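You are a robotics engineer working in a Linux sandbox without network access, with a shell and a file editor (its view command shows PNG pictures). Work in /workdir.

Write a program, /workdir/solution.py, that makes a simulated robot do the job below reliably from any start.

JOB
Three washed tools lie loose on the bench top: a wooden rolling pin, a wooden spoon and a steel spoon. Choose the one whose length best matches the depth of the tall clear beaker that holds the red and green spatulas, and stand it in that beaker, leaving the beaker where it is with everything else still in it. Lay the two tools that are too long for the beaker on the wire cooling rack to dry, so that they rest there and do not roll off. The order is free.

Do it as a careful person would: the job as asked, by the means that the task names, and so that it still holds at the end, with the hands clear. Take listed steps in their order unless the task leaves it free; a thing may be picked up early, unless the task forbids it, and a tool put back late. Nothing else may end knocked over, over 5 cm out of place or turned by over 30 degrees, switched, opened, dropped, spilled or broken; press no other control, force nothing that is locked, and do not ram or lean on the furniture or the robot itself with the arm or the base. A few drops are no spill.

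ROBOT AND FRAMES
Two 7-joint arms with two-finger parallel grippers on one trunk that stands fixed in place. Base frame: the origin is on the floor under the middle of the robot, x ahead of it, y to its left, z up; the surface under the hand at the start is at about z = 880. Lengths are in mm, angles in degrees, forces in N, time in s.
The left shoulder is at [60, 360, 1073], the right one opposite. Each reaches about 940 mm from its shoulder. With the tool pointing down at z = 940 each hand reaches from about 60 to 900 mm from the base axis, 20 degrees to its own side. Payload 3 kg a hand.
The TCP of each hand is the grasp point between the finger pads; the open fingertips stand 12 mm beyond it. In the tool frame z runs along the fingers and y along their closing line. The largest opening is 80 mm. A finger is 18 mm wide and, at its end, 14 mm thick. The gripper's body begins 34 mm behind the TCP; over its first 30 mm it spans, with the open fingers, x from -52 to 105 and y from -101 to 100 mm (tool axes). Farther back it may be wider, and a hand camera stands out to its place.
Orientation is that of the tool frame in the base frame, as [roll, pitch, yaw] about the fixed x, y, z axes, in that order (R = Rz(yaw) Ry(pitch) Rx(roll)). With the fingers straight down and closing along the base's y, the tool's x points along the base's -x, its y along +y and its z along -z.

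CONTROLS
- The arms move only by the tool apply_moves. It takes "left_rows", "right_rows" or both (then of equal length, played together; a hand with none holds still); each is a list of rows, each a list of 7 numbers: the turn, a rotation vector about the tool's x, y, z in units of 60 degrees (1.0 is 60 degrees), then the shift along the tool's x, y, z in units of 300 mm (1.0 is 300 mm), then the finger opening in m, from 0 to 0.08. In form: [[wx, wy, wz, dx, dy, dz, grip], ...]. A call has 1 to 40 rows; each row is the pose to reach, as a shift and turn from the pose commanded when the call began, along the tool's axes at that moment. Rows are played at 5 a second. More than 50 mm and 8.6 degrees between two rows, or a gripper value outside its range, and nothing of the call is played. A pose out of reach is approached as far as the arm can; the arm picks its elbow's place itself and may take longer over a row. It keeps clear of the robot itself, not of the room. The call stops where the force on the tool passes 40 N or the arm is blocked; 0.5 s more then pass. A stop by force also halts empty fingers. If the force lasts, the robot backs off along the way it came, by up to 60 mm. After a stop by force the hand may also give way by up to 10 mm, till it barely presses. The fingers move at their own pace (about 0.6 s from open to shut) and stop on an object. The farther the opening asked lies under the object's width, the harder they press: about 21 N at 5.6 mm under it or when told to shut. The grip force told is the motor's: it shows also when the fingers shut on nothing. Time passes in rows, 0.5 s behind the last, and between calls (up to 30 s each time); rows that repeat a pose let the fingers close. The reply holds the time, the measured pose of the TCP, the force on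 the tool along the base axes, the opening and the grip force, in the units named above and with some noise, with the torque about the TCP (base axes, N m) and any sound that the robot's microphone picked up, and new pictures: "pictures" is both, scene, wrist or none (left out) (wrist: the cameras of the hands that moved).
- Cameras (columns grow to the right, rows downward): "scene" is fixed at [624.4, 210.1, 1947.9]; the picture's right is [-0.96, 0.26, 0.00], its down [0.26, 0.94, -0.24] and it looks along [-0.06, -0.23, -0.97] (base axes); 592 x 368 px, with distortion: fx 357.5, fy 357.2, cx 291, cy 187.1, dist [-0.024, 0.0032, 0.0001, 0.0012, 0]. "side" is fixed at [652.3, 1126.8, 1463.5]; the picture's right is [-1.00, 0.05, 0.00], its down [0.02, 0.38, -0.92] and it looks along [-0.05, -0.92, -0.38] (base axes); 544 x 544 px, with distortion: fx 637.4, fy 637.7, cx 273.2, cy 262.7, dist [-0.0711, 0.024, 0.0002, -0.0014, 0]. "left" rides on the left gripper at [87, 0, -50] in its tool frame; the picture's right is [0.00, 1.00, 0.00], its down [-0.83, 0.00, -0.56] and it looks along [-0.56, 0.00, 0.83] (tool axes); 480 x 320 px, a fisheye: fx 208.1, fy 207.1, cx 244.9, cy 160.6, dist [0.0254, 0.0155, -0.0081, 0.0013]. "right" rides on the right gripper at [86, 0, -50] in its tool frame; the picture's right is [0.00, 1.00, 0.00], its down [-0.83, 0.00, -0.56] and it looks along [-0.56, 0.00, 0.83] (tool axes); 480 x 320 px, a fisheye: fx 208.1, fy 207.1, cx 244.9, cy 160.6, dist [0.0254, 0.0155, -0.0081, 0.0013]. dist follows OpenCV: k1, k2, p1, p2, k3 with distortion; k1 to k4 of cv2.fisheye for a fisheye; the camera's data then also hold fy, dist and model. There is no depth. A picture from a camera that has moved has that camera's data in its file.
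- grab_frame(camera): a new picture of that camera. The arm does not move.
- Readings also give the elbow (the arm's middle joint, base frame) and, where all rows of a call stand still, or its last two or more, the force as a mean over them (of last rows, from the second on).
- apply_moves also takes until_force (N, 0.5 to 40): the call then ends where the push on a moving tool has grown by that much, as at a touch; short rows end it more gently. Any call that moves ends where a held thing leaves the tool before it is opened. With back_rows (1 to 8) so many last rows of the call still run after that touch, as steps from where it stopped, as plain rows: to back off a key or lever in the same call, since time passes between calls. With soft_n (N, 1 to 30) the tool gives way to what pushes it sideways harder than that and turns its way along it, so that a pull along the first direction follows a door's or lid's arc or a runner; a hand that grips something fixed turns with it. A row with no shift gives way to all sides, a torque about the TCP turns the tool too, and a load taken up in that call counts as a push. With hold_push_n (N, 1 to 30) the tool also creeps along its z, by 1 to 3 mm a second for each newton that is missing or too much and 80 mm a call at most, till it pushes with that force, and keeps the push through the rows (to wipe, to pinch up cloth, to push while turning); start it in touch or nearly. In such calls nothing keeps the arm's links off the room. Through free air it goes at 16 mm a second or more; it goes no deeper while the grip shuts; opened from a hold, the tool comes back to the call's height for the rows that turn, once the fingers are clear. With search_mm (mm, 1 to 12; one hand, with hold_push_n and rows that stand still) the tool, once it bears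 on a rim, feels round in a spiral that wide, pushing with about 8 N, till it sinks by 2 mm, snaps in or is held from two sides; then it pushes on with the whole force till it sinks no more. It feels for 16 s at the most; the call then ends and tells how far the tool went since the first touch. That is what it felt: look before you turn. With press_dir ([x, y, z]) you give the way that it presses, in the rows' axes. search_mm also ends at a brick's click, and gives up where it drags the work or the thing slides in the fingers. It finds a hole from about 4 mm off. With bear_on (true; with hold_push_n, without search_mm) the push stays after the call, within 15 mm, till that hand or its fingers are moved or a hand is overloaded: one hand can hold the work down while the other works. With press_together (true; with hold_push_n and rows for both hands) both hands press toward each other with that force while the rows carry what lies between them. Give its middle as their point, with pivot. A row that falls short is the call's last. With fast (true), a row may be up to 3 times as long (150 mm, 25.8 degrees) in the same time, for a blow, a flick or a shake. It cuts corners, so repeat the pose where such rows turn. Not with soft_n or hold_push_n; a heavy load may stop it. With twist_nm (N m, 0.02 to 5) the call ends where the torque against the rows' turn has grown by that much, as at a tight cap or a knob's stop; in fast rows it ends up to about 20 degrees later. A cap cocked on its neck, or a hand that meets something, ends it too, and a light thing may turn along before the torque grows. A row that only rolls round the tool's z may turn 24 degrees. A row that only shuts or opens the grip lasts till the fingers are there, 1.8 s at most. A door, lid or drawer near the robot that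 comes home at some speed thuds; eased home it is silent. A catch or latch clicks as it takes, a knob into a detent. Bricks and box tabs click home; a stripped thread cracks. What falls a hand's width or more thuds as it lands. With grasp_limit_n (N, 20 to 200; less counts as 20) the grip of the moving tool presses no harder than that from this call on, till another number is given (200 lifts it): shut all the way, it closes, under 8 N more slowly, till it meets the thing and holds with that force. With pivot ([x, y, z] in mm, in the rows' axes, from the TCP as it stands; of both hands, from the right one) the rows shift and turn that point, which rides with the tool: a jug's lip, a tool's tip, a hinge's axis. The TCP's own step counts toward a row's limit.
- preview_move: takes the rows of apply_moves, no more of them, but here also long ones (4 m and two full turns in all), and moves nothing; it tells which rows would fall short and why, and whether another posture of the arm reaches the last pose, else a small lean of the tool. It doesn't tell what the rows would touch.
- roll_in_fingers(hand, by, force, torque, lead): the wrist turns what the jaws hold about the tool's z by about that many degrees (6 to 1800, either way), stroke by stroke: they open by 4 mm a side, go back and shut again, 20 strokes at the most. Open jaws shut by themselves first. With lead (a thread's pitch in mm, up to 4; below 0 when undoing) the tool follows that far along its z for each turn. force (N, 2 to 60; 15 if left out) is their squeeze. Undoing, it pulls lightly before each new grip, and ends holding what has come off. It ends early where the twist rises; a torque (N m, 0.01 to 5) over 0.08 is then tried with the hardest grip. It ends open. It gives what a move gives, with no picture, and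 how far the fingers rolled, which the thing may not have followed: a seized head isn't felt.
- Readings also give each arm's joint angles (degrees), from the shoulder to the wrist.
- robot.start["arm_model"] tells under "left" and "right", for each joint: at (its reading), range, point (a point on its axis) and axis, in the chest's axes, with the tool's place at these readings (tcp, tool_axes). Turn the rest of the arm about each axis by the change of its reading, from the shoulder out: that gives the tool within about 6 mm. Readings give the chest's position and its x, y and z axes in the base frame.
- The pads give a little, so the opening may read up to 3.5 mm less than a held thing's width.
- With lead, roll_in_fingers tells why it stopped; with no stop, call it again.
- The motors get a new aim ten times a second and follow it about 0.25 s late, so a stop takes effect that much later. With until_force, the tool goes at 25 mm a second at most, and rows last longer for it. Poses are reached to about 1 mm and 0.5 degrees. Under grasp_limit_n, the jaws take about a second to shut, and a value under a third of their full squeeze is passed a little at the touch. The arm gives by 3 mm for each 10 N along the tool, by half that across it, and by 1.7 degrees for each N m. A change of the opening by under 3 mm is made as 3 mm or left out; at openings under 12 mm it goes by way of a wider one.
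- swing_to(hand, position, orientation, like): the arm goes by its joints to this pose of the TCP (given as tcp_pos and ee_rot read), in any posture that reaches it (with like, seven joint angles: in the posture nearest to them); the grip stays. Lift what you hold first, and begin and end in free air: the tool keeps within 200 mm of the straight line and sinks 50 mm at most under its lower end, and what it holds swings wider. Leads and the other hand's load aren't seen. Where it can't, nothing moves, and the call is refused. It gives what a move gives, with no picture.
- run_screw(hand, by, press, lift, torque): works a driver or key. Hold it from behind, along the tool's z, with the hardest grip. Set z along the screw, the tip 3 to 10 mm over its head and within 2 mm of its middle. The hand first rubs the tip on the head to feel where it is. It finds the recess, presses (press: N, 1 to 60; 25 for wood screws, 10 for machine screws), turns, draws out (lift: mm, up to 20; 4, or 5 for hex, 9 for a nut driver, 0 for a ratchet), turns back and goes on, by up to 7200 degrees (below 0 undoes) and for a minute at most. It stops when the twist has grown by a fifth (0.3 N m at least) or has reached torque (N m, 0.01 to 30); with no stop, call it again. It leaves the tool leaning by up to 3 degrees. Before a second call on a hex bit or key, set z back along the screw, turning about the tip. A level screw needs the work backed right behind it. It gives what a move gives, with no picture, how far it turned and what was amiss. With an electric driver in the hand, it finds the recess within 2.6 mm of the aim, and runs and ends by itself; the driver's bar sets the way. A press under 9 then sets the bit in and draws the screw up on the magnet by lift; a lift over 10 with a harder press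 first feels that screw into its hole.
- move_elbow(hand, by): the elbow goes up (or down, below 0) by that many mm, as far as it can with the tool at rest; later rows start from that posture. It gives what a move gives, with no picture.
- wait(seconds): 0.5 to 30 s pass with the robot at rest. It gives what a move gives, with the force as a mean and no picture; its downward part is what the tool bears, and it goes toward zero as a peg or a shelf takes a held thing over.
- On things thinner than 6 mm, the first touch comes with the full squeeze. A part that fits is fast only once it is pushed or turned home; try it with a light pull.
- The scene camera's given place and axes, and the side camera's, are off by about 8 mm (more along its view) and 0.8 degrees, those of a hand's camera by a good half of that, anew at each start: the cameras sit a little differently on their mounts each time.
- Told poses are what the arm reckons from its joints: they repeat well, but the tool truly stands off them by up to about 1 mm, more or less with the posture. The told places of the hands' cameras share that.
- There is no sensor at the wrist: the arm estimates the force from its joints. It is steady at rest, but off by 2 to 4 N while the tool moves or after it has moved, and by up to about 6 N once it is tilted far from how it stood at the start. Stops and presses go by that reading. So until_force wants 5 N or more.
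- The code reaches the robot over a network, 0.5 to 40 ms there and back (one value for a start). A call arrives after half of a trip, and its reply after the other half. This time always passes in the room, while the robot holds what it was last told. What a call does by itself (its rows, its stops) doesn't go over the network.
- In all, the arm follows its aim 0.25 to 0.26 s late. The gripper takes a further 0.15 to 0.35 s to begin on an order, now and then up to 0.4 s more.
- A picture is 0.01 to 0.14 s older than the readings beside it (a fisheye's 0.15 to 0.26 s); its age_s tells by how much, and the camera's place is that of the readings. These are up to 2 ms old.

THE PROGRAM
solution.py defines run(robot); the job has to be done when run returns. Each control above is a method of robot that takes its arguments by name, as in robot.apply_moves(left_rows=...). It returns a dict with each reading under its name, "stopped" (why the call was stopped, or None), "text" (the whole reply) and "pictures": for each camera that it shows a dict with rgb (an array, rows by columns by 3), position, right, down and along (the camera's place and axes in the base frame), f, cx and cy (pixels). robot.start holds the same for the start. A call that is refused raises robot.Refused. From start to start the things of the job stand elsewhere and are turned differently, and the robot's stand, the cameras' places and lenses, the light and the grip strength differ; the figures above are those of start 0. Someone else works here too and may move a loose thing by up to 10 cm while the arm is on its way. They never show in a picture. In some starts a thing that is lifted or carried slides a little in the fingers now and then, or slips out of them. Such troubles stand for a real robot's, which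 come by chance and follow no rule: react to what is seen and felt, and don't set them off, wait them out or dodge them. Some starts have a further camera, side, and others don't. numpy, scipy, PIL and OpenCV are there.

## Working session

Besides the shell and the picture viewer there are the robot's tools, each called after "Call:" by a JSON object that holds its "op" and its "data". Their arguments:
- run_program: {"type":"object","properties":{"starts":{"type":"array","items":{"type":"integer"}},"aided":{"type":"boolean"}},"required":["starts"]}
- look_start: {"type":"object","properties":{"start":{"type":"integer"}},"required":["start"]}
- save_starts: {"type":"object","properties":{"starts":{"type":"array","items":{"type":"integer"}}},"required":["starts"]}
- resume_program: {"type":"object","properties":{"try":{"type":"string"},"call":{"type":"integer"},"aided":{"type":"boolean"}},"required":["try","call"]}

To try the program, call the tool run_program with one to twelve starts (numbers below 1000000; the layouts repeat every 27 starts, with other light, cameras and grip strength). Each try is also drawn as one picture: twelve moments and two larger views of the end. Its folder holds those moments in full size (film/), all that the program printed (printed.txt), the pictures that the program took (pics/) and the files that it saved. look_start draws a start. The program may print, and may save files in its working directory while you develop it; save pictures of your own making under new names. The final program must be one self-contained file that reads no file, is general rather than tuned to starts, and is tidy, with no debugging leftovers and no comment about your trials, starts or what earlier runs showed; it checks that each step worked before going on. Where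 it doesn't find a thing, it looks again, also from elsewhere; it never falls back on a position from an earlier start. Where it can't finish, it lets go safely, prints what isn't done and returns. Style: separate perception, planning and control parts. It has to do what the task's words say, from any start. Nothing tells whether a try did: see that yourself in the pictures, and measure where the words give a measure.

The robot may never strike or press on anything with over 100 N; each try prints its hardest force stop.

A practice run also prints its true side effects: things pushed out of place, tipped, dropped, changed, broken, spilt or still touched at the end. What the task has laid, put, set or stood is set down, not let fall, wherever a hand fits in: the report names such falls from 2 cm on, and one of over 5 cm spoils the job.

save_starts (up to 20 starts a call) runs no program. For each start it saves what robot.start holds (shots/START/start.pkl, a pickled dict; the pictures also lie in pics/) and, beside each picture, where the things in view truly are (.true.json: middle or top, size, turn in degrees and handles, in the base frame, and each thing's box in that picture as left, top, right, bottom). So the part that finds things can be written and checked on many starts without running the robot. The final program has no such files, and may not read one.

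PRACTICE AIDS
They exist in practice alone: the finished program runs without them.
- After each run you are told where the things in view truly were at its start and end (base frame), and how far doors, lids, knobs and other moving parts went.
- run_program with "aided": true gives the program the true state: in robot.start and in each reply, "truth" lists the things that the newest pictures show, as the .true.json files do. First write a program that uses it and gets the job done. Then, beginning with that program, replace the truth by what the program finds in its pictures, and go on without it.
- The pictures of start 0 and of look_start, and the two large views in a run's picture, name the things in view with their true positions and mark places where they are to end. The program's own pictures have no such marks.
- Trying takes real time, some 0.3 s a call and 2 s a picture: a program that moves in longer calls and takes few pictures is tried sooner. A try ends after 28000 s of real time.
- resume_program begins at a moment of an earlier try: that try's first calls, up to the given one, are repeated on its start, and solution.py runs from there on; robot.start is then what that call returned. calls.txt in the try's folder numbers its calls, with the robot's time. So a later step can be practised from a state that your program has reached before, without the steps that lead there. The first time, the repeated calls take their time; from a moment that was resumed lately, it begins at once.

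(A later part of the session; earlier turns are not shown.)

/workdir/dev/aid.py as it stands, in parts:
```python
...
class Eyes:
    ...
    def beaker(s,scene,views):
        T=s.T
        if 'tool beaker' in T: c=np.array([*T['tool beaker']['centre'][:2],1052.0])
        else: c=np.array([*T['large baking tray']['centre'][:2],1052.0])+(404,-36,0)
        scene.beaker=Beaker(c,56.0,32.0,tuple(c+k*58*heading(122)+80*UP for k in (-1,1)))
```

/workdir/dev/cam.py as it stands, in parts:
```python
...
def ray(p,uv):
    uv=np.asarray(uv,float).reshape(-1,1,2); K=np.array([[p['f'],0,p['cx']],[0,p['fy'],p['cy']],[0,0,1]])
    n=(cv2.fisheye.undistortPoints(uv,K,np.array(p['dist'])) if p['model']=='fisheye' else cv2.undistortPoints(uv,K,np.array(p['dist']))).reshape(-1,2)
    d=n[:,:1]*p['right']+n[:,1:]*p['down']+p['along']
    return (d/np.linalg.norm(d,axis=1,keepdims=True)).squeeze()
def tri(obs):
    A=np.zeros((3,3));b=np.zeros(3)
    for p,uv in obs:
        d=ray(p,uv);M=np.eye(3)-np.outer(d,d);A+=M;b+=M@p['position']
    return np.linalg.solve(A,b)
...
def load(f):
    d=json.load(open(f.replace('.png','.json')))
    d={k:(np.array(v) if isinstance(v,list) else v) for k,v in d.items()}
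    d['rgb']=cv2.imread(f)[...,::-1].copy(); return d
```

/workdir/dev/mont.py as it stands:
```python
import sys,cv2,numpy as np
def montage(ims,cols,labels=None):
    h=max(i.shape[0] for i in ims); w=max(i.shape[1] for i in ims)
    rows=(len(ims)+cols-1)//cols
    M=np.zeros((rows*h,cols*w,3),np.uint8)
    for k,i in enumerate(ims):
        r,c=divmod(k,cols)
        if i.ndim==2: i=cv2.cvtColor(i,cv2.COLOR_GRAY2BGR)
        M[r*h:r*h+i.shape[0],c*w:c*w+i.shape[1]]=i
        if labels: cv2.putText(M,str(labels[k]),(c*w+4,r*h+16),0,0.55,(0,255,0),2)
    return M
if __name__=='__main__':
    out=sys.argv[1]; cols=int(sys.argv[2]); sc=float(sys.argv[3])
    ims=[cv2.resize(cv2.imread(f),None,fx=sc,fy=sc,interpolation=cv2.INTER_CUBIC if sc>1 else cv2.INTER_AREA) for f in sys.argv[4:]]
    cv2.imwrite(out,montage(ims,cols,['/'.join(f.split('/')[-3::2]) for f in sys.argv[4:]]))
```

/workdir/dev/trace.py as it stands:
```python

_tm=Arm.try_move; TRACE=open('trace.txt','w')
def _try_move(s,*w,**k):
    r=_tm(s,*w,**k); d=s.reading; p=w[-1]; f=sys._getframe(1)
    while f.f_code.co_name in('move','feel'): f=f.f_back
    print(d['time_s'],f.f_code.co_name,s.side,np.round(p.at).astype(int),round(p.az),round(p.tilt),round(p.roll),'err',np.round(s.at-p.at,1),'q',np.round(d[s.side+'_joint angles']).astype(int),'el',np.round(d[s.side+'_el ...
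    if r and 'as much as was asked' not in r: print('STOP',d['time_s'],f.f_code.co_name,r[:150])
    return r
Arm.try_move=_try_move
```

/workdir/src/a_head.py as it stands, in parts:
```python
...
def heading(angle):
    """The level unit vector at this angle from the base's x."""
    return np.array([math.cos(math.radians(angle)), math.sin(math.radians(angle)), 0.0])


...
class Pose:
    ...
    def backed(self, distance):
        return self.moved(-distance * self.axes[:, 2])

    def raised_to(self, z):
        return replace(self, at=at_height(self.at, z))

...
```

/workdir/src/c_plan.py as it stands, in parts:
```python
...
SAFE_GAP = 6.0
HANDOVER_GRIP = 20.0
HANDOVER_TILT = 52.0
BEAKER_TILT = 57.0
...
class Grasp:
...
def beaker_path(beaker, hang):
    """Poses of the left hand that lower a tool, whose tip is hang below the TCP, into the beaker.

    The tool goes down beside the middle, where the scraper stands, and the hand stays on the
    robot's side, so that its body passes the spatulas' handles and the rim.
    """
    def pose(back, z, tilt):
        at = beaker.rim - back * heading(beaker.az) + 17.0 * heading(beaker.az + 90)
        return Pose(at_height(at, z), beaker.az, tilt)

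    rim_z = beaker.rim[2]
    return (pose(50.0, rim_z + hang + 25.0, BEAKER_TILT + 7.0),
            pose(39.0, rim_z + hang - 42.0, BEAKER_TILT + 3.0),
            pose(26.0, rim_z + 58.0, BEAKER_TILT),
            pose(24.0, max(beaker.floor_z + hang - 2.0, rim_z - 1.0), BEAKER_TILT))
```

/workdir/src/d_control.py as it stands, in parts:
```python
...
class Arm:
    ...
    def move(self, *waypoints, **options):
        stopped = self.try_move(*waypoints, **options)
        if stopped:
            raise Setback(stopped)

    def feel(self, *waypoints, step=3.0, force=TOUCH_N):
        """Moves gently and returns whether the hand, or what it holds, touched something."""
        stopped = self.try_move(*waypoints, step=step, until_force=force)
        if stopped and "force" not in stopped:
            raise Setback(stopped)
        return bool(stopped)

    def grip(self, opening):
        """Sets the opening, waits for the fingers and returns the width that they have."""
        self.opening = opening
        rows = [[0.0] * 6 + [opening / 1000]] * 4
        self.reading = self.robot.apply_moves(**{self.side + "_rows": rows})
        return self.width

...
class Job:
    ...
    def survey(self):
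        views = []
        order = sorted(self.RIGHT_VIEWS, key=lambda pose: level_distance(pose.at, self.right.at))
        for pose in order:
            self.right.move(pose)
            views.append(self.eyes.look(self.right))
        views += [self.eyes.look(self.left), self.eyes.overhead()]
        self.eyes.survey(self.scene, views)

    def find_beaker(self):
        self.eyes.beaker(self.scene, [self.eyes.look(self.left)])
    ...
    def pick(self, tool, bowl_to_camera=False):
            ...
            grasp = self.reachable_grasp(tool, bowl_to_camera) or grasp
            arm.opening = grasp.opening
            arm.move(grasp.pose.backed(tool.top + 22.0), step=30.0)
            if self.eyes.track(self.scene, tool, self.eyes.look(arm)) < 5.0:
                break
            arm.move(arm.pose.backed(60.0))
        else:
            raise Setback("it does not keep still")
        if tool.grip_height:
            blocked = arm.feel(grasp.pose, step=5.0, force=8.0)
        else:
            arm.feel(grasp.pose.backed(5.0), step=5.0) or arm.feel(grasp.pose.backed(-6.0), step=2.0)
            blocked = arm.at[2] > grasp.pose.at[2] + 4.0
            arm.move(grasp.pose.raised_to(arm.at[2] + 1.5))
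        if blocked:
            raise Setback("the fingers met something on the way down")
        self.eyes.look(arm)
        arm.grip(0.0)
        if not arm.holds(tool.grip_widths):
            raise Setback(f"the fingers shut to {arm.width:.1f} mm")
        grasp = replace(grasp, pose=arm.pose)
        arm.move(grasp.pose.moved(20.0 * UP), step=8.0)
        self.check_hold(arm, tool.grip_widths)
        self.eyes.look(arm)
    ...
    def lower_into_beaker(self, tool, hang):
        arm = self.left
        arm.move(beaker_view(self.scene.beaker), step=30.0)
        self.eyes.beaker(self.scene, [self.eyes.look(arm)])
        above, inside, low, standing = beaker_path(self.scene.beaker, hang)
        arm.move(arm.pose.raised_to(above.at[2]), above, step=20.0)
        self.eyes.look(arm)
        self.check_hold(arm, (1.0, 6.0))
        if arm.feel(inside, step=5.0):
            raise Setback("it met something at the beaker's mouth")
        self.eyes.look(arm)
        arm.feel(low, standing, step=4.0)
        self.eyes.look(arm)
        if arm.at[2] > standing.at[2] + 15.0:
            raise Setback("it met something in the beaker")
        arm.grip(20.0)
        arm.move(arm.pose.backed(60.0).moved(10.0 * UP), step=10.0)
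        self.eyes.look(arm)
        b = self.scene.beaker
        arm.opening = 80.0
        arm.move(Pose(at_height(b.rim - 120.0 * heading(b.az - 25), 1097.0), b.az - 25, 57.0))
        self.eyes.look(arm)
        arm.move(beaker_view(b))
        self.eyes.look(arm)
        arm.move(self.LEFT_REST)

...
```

```bash
cd /workdir; cut -c1-230 runs/008_start0/trace.txt
```

```text
1.7 run left [ 560  260 1270] 0 10 0 err [-0.3  0.4  0.3] q [ 11 -15   1 108  -2  77  12] el [  60  358 1400] F [0.2, -1.2, -1.7] w 80.0 
3.2 survey right [ 480 -200 1260] 0 -12 0 err [-0.7  0.4  0. ] q [  4 -12  13 102   6 101  17] el [  73 -341 1399] F [1.5, -0.8, 0.0] w 80.0 
5.5 survey right [ 720 -200 1240] 0 -4 0 err [0.7 0.3 0. ] q [  8  37  11  39  -6 108  16] el [ 310 -307 1277] F [1.2, -1.1, -0.9] w 80.0 
7.2 find_beaker left [ 720  253 1200] 0 45 0 err [ 0.3 -0.2 -0.2] q [  7   0   2 117 -20  20  25] el [ 142  347 1389] F [2.6, -3.8, -2.9] w 80.0 
9.0 find_beaker left [ 763  174 1217] 32 57 0 err [-0.1 -0.5  0.9] q [ 19  14   4  94 -62  51  86] el [ 205  305 1361] F [0.6, -1.6, -1.1] w 80.0 
10.5 find_beaker left [ 771  238 1097] 7 57 0 err [0.2 0.8 0.2] q [  9  16  -4 107 -85  10  93] el [ 225  338 1354] F [3.9, -5.4, -1.9] w 80.0 
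13.7 find_beaker left [ 560  260 1270] 0 10 0 err [-0.1 -0.7 -0.1] q [ 15 -15  -2 108  -3  77  13] el [  61  364 1400] F [1.4, -3.3, -1.2] w 80.0 
17.2 pick right [ 450  -50 1014] 90 0 0 err [-0.6  0.8  0.7] q [ 13  -5  25 133   3  52 -54] el [  98 -315 1394] F [1.5, -1.5, -0.8] w 34.1 
18.6 pick right [450 -50 934] 90 0 0 err [ 0.5  0.1 -0.2] q [ 13   4  25 137  -2  40 -50] el [ 145 -304 1383] F [0.8, -0.6, -0.1] w 34.1 
19.7 pick right [450 -50 994] 90 0 0 err [-0.1 -0.2  0.2] q [ 13  -3  25 134   2  49 -53] el [ 108 -313 1393] F [1.4, -1.8, -0.4] w 34.1 
20.8 pick right [ 428 -108 1014] 88 0 0 err [-0.5 -0.2 -0.4] q [ 12 -14  22 143   7  51 -59] el [  50 -331 1398] F [0.9, -1.0, 1.0] w 34.1 
21.8 pick right [ 421 -134 1014] 87 0 0 err [0.1 0.1 0.2] q [ 12 -18  20 146   8  51 -61] el [  32 -337 1398] F [1.0, -1.5, -0.8] w 34.1 
23.1 pick right [ 421 -134  934] 87 0 0 err [0.6 0.5 0.1] q [ 11  -8  22 150   5  37 -58] el [  86 -324 1397] F [0.9, -1.0, 1.4] w 34.1 
25.3 pick right [ 421 -134  898] 87 0 0 err [-0.5 -0.5 -0.1] q [ 11  -3  22 152   2  31 -57] el [ 115 -319 1392] F [2.3, -1.6, 0.0] w 34.1 
27.0 pick right [ 421 -134  888] 87 0 0 err [0.6 0.4 4.9] q [ 10  -1  22 151   1  30 -55] el [ 122 -317 1391] F [-0.2, -1.2, -0.3] w 34.1 stopped in row 6 (right hand): the force on the tool changed by as much as was asked; the co
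27.9 pick right [ 421 -134  894] 87 0 0 err [-0.2 -0.2 -0.1] q [ 10  -2  22 152   1  30 -56] el [ 120 -318 1391] F [-0.1, -0.3, -0.7] w 34.1 
31.1 pick right [ 421 -134  914] 87 0 0 err [-0.6 -0.2  0. ] q [ 11  -5  22 151   4  34 -58] el [ 101 -321 1395] F [0.9, -0.3, 0.8] w 6.0 
33.5 hand_over left [ 478  -34 1285] 0 52 0 err [-0.8  0.   0.1] q [ 11 -19  35 119 -37  45  67] el [  12  321 1394] F [0.4, -3.5, -4.0] w 40.0 
34.8 hand_over left [ 537  -34 1209] 0 52 0 err [ 1.1  0.8 -0.1] q [  5  -8  38 120 -51  38  78] el [  74  308 1395] F [0.5, -3.1, -1.7] w 40.0 
36.8 hand_over left [ 478  166 1285] 0 52 0 err [-1.3 -0.2 -0.9] q [ 18 -41   9 143 -29  32  46] el [ -82  393 1365] F [2.1, -1.5, -1.2] w 40.0 
42.2 hand_over right [ 580  -40 1095] 90 90 0 err [ 0.   0.3 -1.1] q [ -11   12   26  124   97   76 -136] el [ 203 -350 1366] F [-1.5, 0.2, 2.6] w 6.0 
44.6 hand_over left [ 537  -34 1209] 0 52 0 err [ 0.9  1.1 -0.8] q [  3  -9  39 120 -51  37  78] el [  73  307 1395] F [-0.3, -3.2, -3.1] w 40.0 
46.5 hand_over left [ 580  -34 1175] 0 52 0 err [ 0.3 -0.1 -0.1] q [  2   1  40 116 -61  37  84] el [ 125  305 1388] F [0.8, -2.1, -0.8] w 40.0 
51.5 hand_over right [ 580  -80 1095] 90 90 0 err [-0.4  0.1  0.4] q [ -14   10   24  125   94   80 -136] el [ 195 -358 1370] F [-0.7, -0.2, 1.2] w 30.2 
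52.8 hand_over right [ 580 -150 1155] 90 90 0 err [-0.3  0.3  0.3] q [ -19    3   19  125   90   89 -129] el [ 160 -365 1384] F [0.5, -0.7, 1.5] w 30.2 
55.6 lower_into_beaker left [ 763  174 1217] 32 57 0 err [-0.8 -0.7 -1.4] q [ -2  16  28  93 -68  56  88] el [ 216  327 1358] F [-1.5, -4.2, -2.4] w 2.7 
57.9 lower_into_beaker left [ 839  241 1246] 32 64 0 err [ 0.7  0.1 -0.2] q [ -3  24  23  80 -76  51  85] el [ 260  338 1331] F [1.1, -4.5, -1.9] w 2.7 
61.5 lower_into_beaker left [ 848  247 1179] 32 60 0 err [ 0.1 -0.3 -0.1] q [ -3  27  22  83 -76  48  88] el [ 274  342 1319] F [-0.8, -5.4, -2.2] w 2.7 
69.3 lower_into_beaker left [ 861  255 1051] 32 57 0 err [ 0.5 -0.6  2.7] q [ -3  36  20  84 -83  44  97] el [ 310  346 1283] F [0.1, -3.8, 3.0] w 2.7 
73.6 lower_into_beaker left [ 818  228 1094] 32 57 0 err [ 0.   0.8 -2.6] q [ -2  27  21  92 -80  46  98] el [ 273  339 1320] F [0.1, -3.4, -1.7] w 19.8 
75.2 lower_into_beaker left [ 771  238 1097] 7 57 0 err [-0.3 -0.2  0.3] q [-11  17  20 107 -91  16  94] el [ 228  365 1353] F [1.8, -4.2, -1.1] w 80.0 
76.9 lower_into_beaker left [ 763  174 1217] 32 57 0 err [-0.2 -0.6 -0.7] q [  0  15  26  93 -68  55  88] el [ 214  324 1358] F [0.5, -2.9, -0.8] w 80.0 
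79.2 lower_into_beaker left [ 560  260 1270] 0 10 0 err [0.5 1.4 0.2] q [ -6 -15  15 108   2  76   9] el [  55  338 1399] F [-0.4, -2.4, 0.3] w 80.0 
83.7 survey right [ 480 -200 1260] 0 -12 0 err [ 0.3 -0.6 -0.9] q [-53 -25  56 101  21 105   2] el [  59 -246 1379] F [-0.2, -2.0, 1.2] w 30.2 
86.1 survey right [ 720 -200 1240] 0 -4 0 err [ 0.   0.9 -0.9] q [ -9  44  56  39 -35 112  25] el [ 321 -332 1268] F [0.8, -2.4, 0.2] w 30.2 
89.4 pick right [ 335 -177 1044] 82 0 0 err [-0.2 -1.4  0.8] q [-94  57 132 156 -40  75 -14] el [ 105 -597 1293] F [1.4, -0.7, -0.2] w 40.0 
91.1 pick right [ 341 -133  932] 82 0 0 err [0.1 0.8 0. ] q [-82  37 114 159 -47  49 -10] el [ 159 -512 1345] F [0.7, -0.3, 0.2] w 40.0 
93.3 pick right [ 341 -133  898] 82 0 0 err [-0.1 -0.1  0.5] q [-77  32 107 159 -48  42  -9] el [ 170 -484 1354] F [0.7, -0.6, 0.1] w 40.0 
94.8 pick right [ 341 -133  888] 82 0 0 err [-0.1 -0.3  5.3] q [-76  30 106 160 -49  40  -8] el [ 172 -478 1357] F [0.5, -1.3, -0.3] w 40.0 stopped in row 5 (right hand): the force on the tool passed its limit at 40 N (the reading
95.7 pick right [ 341 -133  894] 82 0 0 err [ 0.1  0.1 -0.4] q [-76  31 106 160 -49  41  -8] el [ 171 -479 1356] F [0.1, -2.1, -0.4] w 40.0 
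99.0 pick right [ 341 -133  914] 82 0 0 err [ 0.5 -0.   0.4] q [-79  35 110 159 -48  46  -9] el [ 165 -500 1349] F [1.8, -1.0, -1.1] w 10.3 
106.6 lay_on_rack right [ 600 -225  963] -20 0 0 err [-0.4 -0.5 -0.2] q [-49  21  65 123 -25  50  51] el [ 211 -420 1356] F [0.4, -1.2, 1.6] w 10.4 
108.2 lay_on_rack right [ 699 -225  963] -20 0 0 err [ 0.5 -1.  -0.7] q [-33  37  53 100 -33  61  52] el [ 288 -429 1297] F [-0.8, -0.7, 1.5] w 10.4 
109.7 set_down right [ 699 -225  924] -20 0 0 err [-0.3  0.4  0.4] q [-31  39  50 101 -36  57  54] el [ 299 -430 1284] F [0.7, -1.6, -0.2] w 10.4 
112.0 set_down right [ 699 -225  902] -20 0 0 err [-0.   0.4  9.5] q [-30  40  49 101 -36  56  54] el [ 303 -430 1279] F [0.0, 0.0, 1.8] w 10.4 stopped in row 9 (right hand): the force on the tool changed by as much as was asked; 
112.9 set_down right [ 699 -225  912] -20 0 0 err [-0.1 -0.1  0.1] q [-30  40  49 101 -36  56  53] el [ 303 -430 1280] F [0.2, 0.3, 1.0] w 10.4 
116.2 set_down right [ 699 -225  944] -20 0 0 err [-0.3 -0.2  0. ] q [-32  37  51 101 -33  58  52] el [ 292 -427 1293] F [1.1, -0.5, 0.1] w 27.4 
117.5 set_down right [ 699 -225 1030] -20 0 0 err [0.4 0.5 0.1] q [-34  32  56  96 -28  68  49] el [ 269 -418 1317] F [1.5, -0.6, 0.6] w 27.4 
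119.6 survey right [ 720 -200 1240] 0 -4 0 err [ 0.3 -0.4 -0.5] q [ -8  43  53  40 -33 111  24] el [ 319 -332 1270] F [1.6, -1.3, 0.4] w 27.4 
122.0 survey right [ 480 -200 1260] 0 -12 0 err [-0.5 -1.1  1.1] q [-50 -24  55 101  20 105   3] el [  60 -254 1382] F [-0.3, -2.2, 0.7] w 27.4 
124.4 pick right [ 423 -425 1060] -9 0 0 err [-0.9  0.2  0.1] q [-51 -40  38 150  25  66 -22] el [   4 -211 1358] F [1.4, -1.1, 1.8] w 80.0 
125.9 pick right [ 492 -436  987] -9 0 0 err [ 0.2 -0.1  0.3] q [-60 -18  51 145  19  49 -15] el [  91 -285 1389] F [1.2, -1.1, 0.0] w 80.0 
129.8 pick right [ 492 -436  910] -9 0 0 err [-0.3 -0.5  0.3] q [-66  -4  56 149   6  34  -6] el [ 132 -353 1391] F [0.8, 0.8, 0.7] w 80.0 
132.9 pick right [ 492 -436  930] -9 0 0 err [ 0.1  0.4 -0.1] q [-63  -8  54 148  11  37  -9] el [ 120 -331 1393] F [0.6, -2.0, -5.1] w 55.2 
137.2 lay_on_rack right [ 600 -151  958] -20 0 0 err [0.  0.2 0.9] q [-34  23  58 118 -25  52  58] el [ 236 -394 1346] F [-0.1, -0.9, -3.6] w 55.2 
139.2 lay_on_rack right [ 742 -151  958] -20 0 0 err [-0.3 -0.4 -0.8] q [-17  45  46  83 -34  66  55] el [ 330 -380 1256] F [0.7, -0.6, -4.7] w 55.2 
140.4 set_down right [ 742 -151  940] -20 0 0 err [-0.1 -0.3  0.5] q [-16  46  45  83 -34  65  55] el [ 334 -378 1250] F [1.5, -0.1, -4.4] w 55.2 
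142.0 set_down right [ 742 -151  918] -20 0 0 err [ 0.2  0.4 17.3] q [-16  46  45  83 -34  64  55] el [ 335 -378 1248] F [1.0, 0.1, -1.7] w 55.2 stopped in row 6 (right hand): the force on the tool changed by as much as was asked;
142.9 set_down right [ 742 -151  936] -20 0 0 err [ 0.1 -0.1 -0.5] q [-16  46  45  83 -34  64  55] el [ 335 -378 1248] F [1.2, 0.6, -4.5] w 55.2 
147.0 set_down right [ 742 -151 1006] -20 0 0 err [-0.5 -0.7  0.7] q [-16  42  46  80 -30  71  53] el [ 320 -372 1271] F [0.7, -0.5, 0.9] w 70.2 
147.9 set_down right [ 742 -151 1030] -20 0 0 err [-0.2  1.  -0.2] q [-16  41  46  78 -29  74  52] el [ 316 -369 1276] F [-0.9, -1.7, 1.2] w 70.2 
149.8 survey right [ 720 -200 1240] 0 -4 0 err [ 0.4 -1.6  0.1] q [ -6  42  47  39 -29 111  23] el [ 318 -328 1270] F [1.9, -0.5, 0.2] w 70.2 
152.2 survey right [ 480 -200 1260] 0 -12 0 err [-0.1  0.1 -0.7] q [-45 -21  52 101  17 104   6] el [  60 -269 1387] F [0.8, -1.7, -0.6] w 70.2 
```

View /workdir/runs/008_start0/film.png

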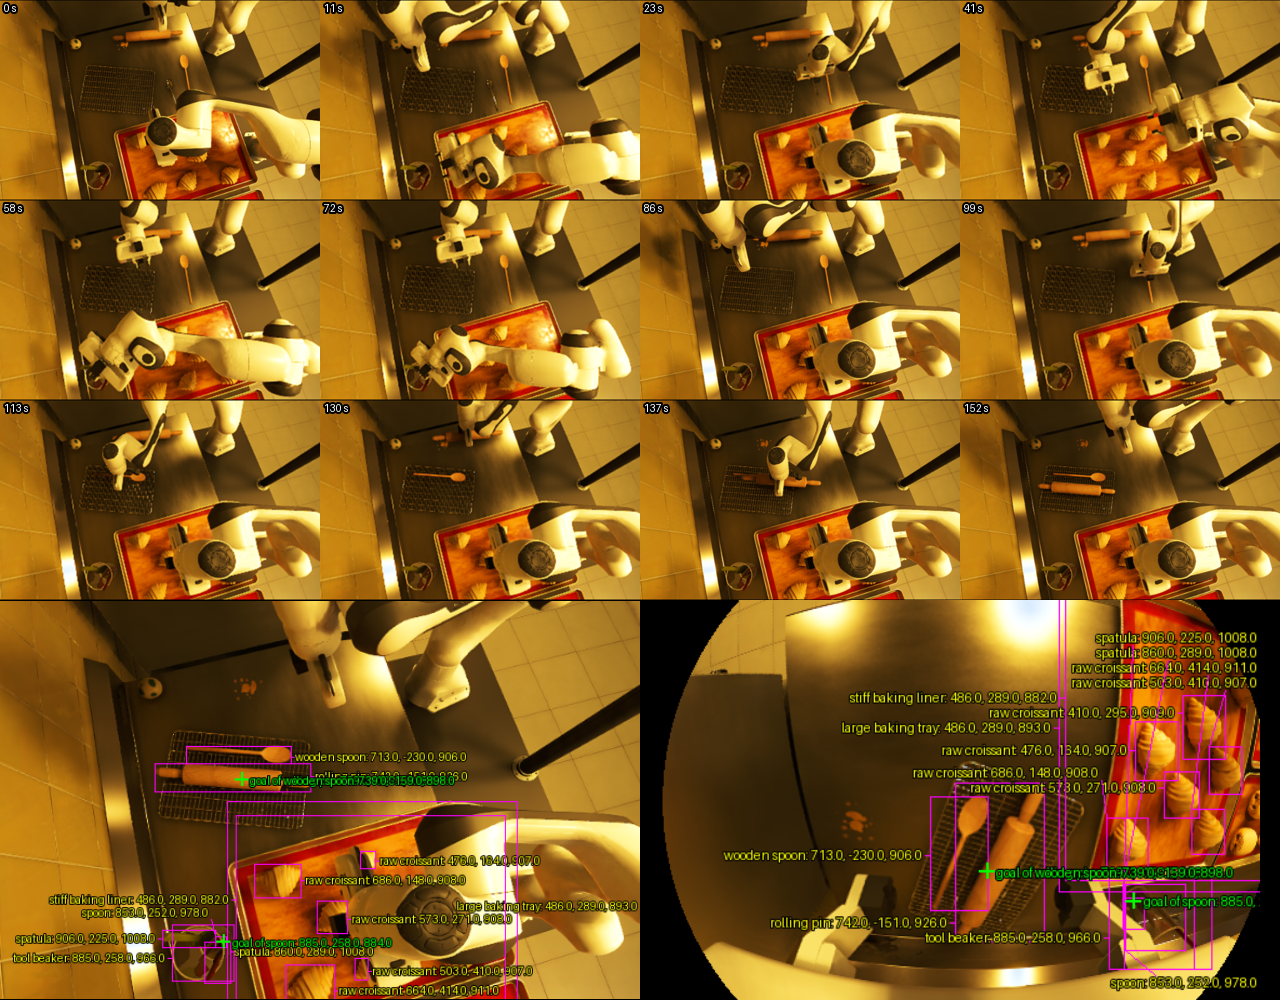

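```bash
cd /workdir; cat > dev/data.py <<'E'
import pickle,glob,cv2,numpy as np,os,json
def load_run(d):
    L=pickle.load(open(d+'/log.pkl','rb'))
    fs=[f for f in sorted(glob.glob(d+'/pics/*.png')) if not os.path.basename(f).startswith('000')]
    for e,f in zip(L,fs): e['file']=f; e['run']=d
    return L[:len(fs)]
def pic(e):
    p=dict(e['pic']); p['rgb']=cv2.imread(e['file'])[...,::-1].copy(); return p
E
python3 - <<'E'
import sys; sys.path.insert(0,'dev')
from data import *
from mont import montage
L=load_run('runs/008_start0')
S=[e for e in L if e['tag']=='lower_into_beaker']
for e in S: print(e['file'],e['T']['spoon']['centre'],e['T']['spoon']['foot_top_z'],e['T']['spoon']['yaw'],e['T']['tool beaker']['centre'],e['T']['tool beaker']['yaw'],e['seen']&{'spoon','tool beaker'})
S=[e for e in L if e['tag']=='find_beaker'][1:]+S[:8]
cv2.imwrite('/tmp/m.png',montage([cv2.imread(e['file']) for e in S[:9]],3,[e['file'][-12:] for e in S]))
E
```

```text
runs/008_start0/pics/068_left.png [768.0, 172.0, 1142.0] [1046.0, 1238.0] 81.0 [890.0, 253.0, 966.0] -90.0 {'tool beaker', 'spoon'}
runs/008_start0/pics/071_left.png [853.0, 245.0, 1173.0] [1076.0, 1270.0] 49.0 [890.0, 253.0, 966.0] -90.0 {'tool beaker', 'spoon'}
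runs/008_start0/pics/073_left.png [858.0, 248.0, 1106.0] [1009.0, 1202.0] 56.0 [890.0, 253.0, 966.0] -90.0 {'tool beaker', 'spoon'}
runs/008_start0/pics/077_left.png [867.0, 253.0, 980.0] [884.0, 1076.0] 73.0 [889.0, 255.0, 966.0] -91.0 {'tool beaker', 'spoon'}
runs/008_start0/pics/081_left.png [853.0, 252.0, 978.0] [881.0, 1074.0] 30.0 [885.0, 258.0, 966.0] -87.0 {'tool beaker', 'spoon'}
runs/008_start0/pics/083_left.png [853.0, 252.0, 978.0] [881.0, 1074.0] 30.0 [885.0, 258.0, 966.0] -87.0 {'tool beaker', 'spoon'}
runs/008_start0/pics/086_left.png [853.0, 252.0, 978.0] [881.0, 1074.0] 30.0 [885.0, 258.0, 966.0] -87.0 {'tool beaker', 'spoon'}
```

View /tmp/m.png

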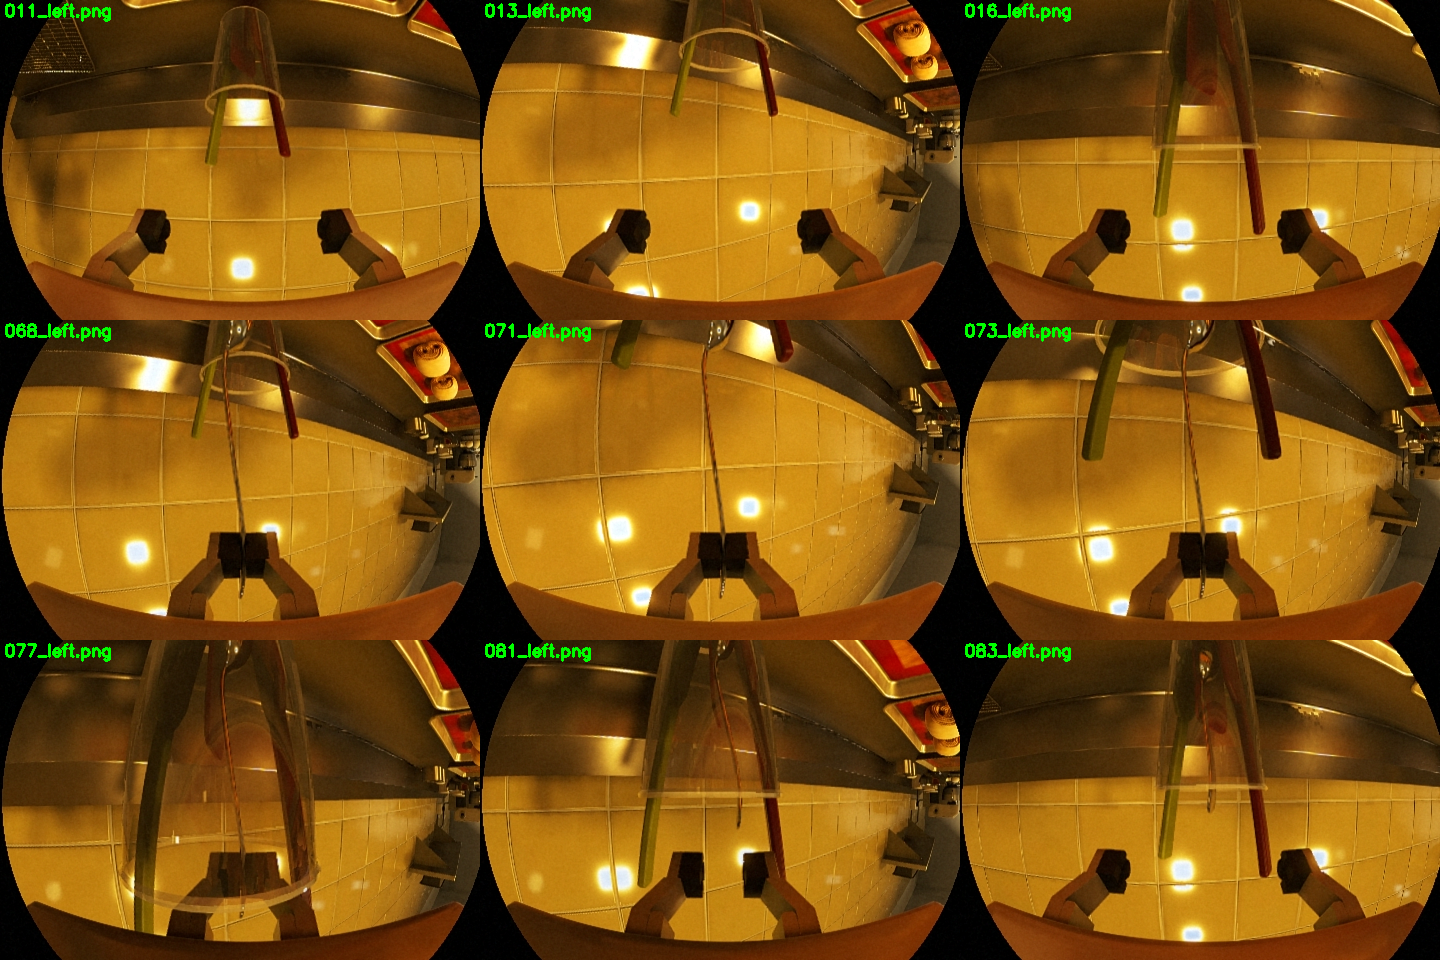

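```bash
cd /workdir; cat > dev/fing.py <<'E'
import sys; sys.path.insert(0,'dev')
from cam import *
from scipy.spatial.transform import Rotation as Rot
st=pickle.load(open('shots/0/start.pkl','rb')); p=dict(st['pictures']['left'])
R=Rot.from_euler('xyz',st['left_ee_rot'],degrees=True).as_matrix(); t=np.array(st['left_tcp_pos'])
for k in('right','down','along'): p[k]=R.T@p[k]
p['position']=R.T@(p['position']-t); print({k:np.round(p[k],3) for k in('position','right','down','along')})
A={'tip outer':((136.5,208),(349.5,207.5),(192.5,211.5)),'bound':((145,208),(340.5,208),(201.5,212)),'padtop':((163,209),None,(222,212)),'lowb':((135.5,232),(351,232),(197.5,237)),'knee':((126,232),(360,231.5),(186.5,237.5)),'knee2':((123,231),(363,231),(183,237)),'elbow':((91,256),(395.5,255.5),(151.5,267)),'base':((82,277),(405,277),(145,291)),'pbo':((149,253),(337,253),(205.5,257)),'pbi':((163,253),None,(222,257)),'notch':((127.5,276),(358.5,276),(188.5,281)),'ic':((105,260),(382,261),(170,271))}
for k,(a,b,c) in A.items():
    p1=dict(p,position=p['position']+(0,40,0)); p2=dict(p,position=p['position']+(0,9.8,0))
    X=tri([(p1,a),(p2,c)]); s=''
    if b:
        d=ray(p,b); Y=p['position']+d*(X[2]-p['position'][2])/d[2]; s=np.round(Y-(0,40,0),1)
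    print(k,np.round(X,1),s)
E
python3 dev/fing.py; python3 - <<'E'
import cv2,numpy as np,glob
ims=[cv2.imread(f)[190:310,60:430] for f in sorted(glob.glob('/workdir/shots/*/pics/000_right.png'))[:12]]
import sys; sys.path.insert(0,'/workdir/dev')
from mont import montage
cv2.imwrite('/tmp/m.png',montage([cv2.resize(i,None,fx=1.3,fy=1.3) for i in ims],3))
E
```

```text
{'position': array([ 8.69e+01,  5.20e-02, -4.95e+01]), 'right': array([0.001, 1.   , 0.   ]), 'down': array([-0.827,  0.001, -0.562]), 'along': array([-0.562,  0.   ,  0.827])}
tip outer [ 13.2 -15.1  15.6] [14.  12.7 15.6]
bound [ 11.9 -11.   17. ] [12.7  8.4 17. ]
padtop [11.4 -1.1 17.6] 
lowb [ 11.9 -10.6   1.8] [12.2  8.8  1.8]
knee [ 12.4 -15.3   0.9] [13.2 13.   0.9]
knee2 [ 12.8 -16.7   0.8] [13.4 14.5  0.8]
elbow [ 14.6 -25.9 -16.2] [ 15.9  23.3 -16.2]
base [ 14.  -26.  -26.4] [ 14.6  24.2 -26.4]
pbo [-5.3 -9.4  1.3] [-5.2  7.4  1.3]
pbi [-4.3 -1.2  1.5] 
notch [ -1.1 -14.5 -14.6] [ -2.4  13.3 -14.6]
ic [ 13.8 -18.4 -16.3] [ 13.7  17.1 -16.3]
```

View /tmp/m.png

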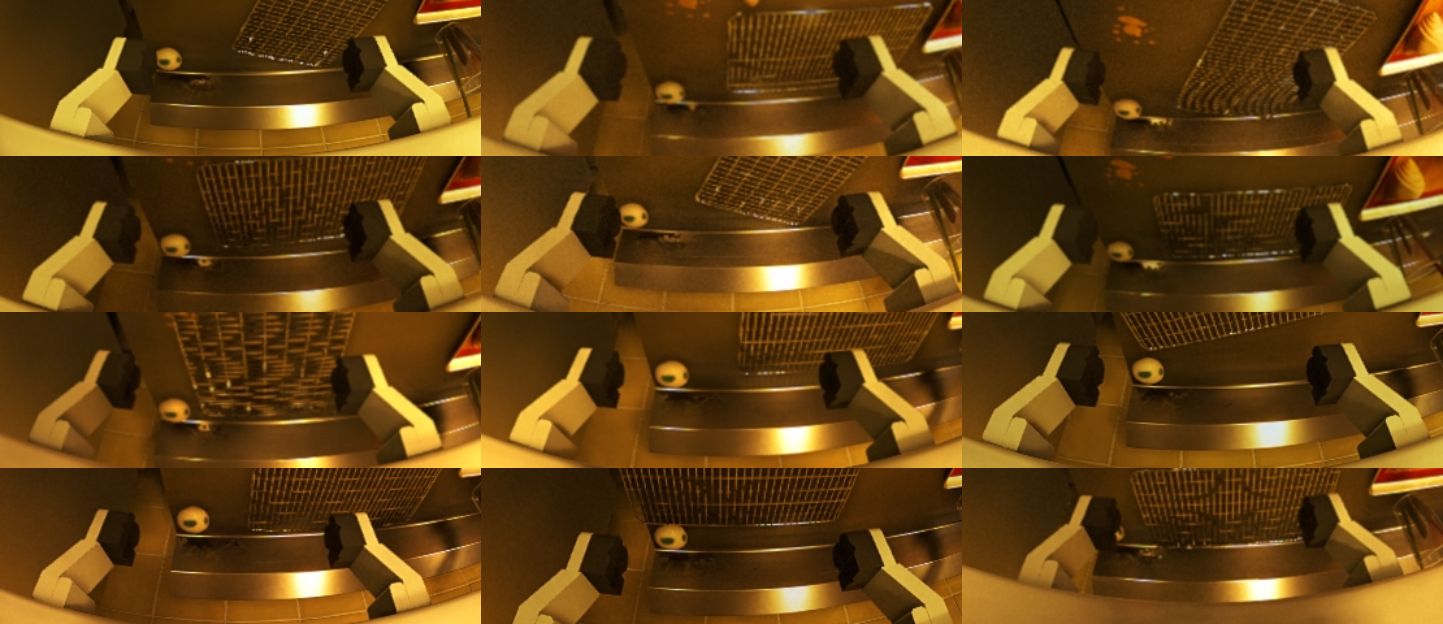

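```bash
cd /workdir; python3 - <<'E'
import re
s=open('src/c_plan.py').read()
s=s.replace('''    def pose(back, z, tilt):
        at = beaker.rim - back * heading(beaker.az) + 17.0 * heading(beaker.az + 90)''','''    def pose(back, aside, z, tilt):
        at = beaker.rim - back * heading(beaker.az) - aside * heading(beaker.az + 90)''')
s=s.replace('''    return (pose(50.0, rim_z + hang + 25.0, BEAKER_TILT + 7.0),
            pose(39.0, rim_z + hang - 42.0, BEAKER_TILT + 3.0),
            pose(26.0, rim_z + 58.0, BEAKER_TILT),
            pose(24.0, max(beaker.floor_z + hang - 2.0, rim_z - 1.0), BEAKER_TILT))''','''    return (pose(46.0, 10.0, rim_z + hang + 25.0, BEAKER_TILT + 6.0),
            pose(36.0, 10.0, rim_z + hang - 42.0, BEAKER_TILT + 3.0),
            pose(25.0, 7.0, rim_z + 58.0, BEAKER_TILT),
            pose(23.0, 3.5, max(beaker.floor_z + hang + 1.0, rim_z + 4.0), BEAKER_TILT))''')
s=s.replace("HANDOVER_GRIP = 20.0","HANDOVER_GRIP = 18.0")
open('src/c_plan.py','w').write(s)
s=open('src/d_control.py').read()
s=s.replace('''        if tool.grip_height:
            blocked = arm.feel(grasp.pose, step=5.0, force=8.0)
        else:
            arm.feel(grasp.pose.backed(5.0), step=5.0) or arm.feel(grasp.pose.backed(-6.0), step=2.0)
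            blocked = arm.at[2] > grasp.pose.at[2] + 4.0
            arm.move(grasp.pose.raised_to(arm.at[2] + 1.5))
        if blocked:
''','''        blocked = arm.feel(grasp.pose.backed(6.0), step=5.0, force=8.0) or arm.feel(grasp.pose, step=1.5)
        if blocked:
''')
s=s.replace("arm.grip(20.0)","arm.grip(14.0)")
s=s.replace('''    def grip(self, opening):''','''    def swing(self, pose, joints):
        """Takes up the posture nearest to these joint angles, in free air."""
        angles = Rotation.from_matrix(pose.axes).as_euler("xyz", degrees=True)
        self.reading = self.robot.swing_to(hand=self.side, position=pose.at.tolist(),
                                           orientation=angles.tolist(), like=joints)
        self.pose = pose

    @property
    def joints(self):
        return list(self.reading[self.side + "_joint angles"])

    def grip(self, opening):''')
s=s.replace('''            self.right.move(pose)
''','''            self.right.move(pose)
            if pose is self.RIGHT_VIEWS[0]:
                self.posture = getattr(self, 'posture', self.right.joints)
                if np.abs(np.subtract(self.posture, self.right.joints)).max() > 12:
                    self.right.swing(pose, self.posture)
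''')
open('src/d_control.py','w').write(s)
E
cat > dev/build.sh <<'E'
cd /workdir; cat src/a_head.py src/c_plan.py src/d_control.py dev/aid.py dev/trace.py > solution.py; python3 -c "import ast;ast.parse(open('solution.py').read())"
E
sh dev/build.sh
```

```text
(no output)
```

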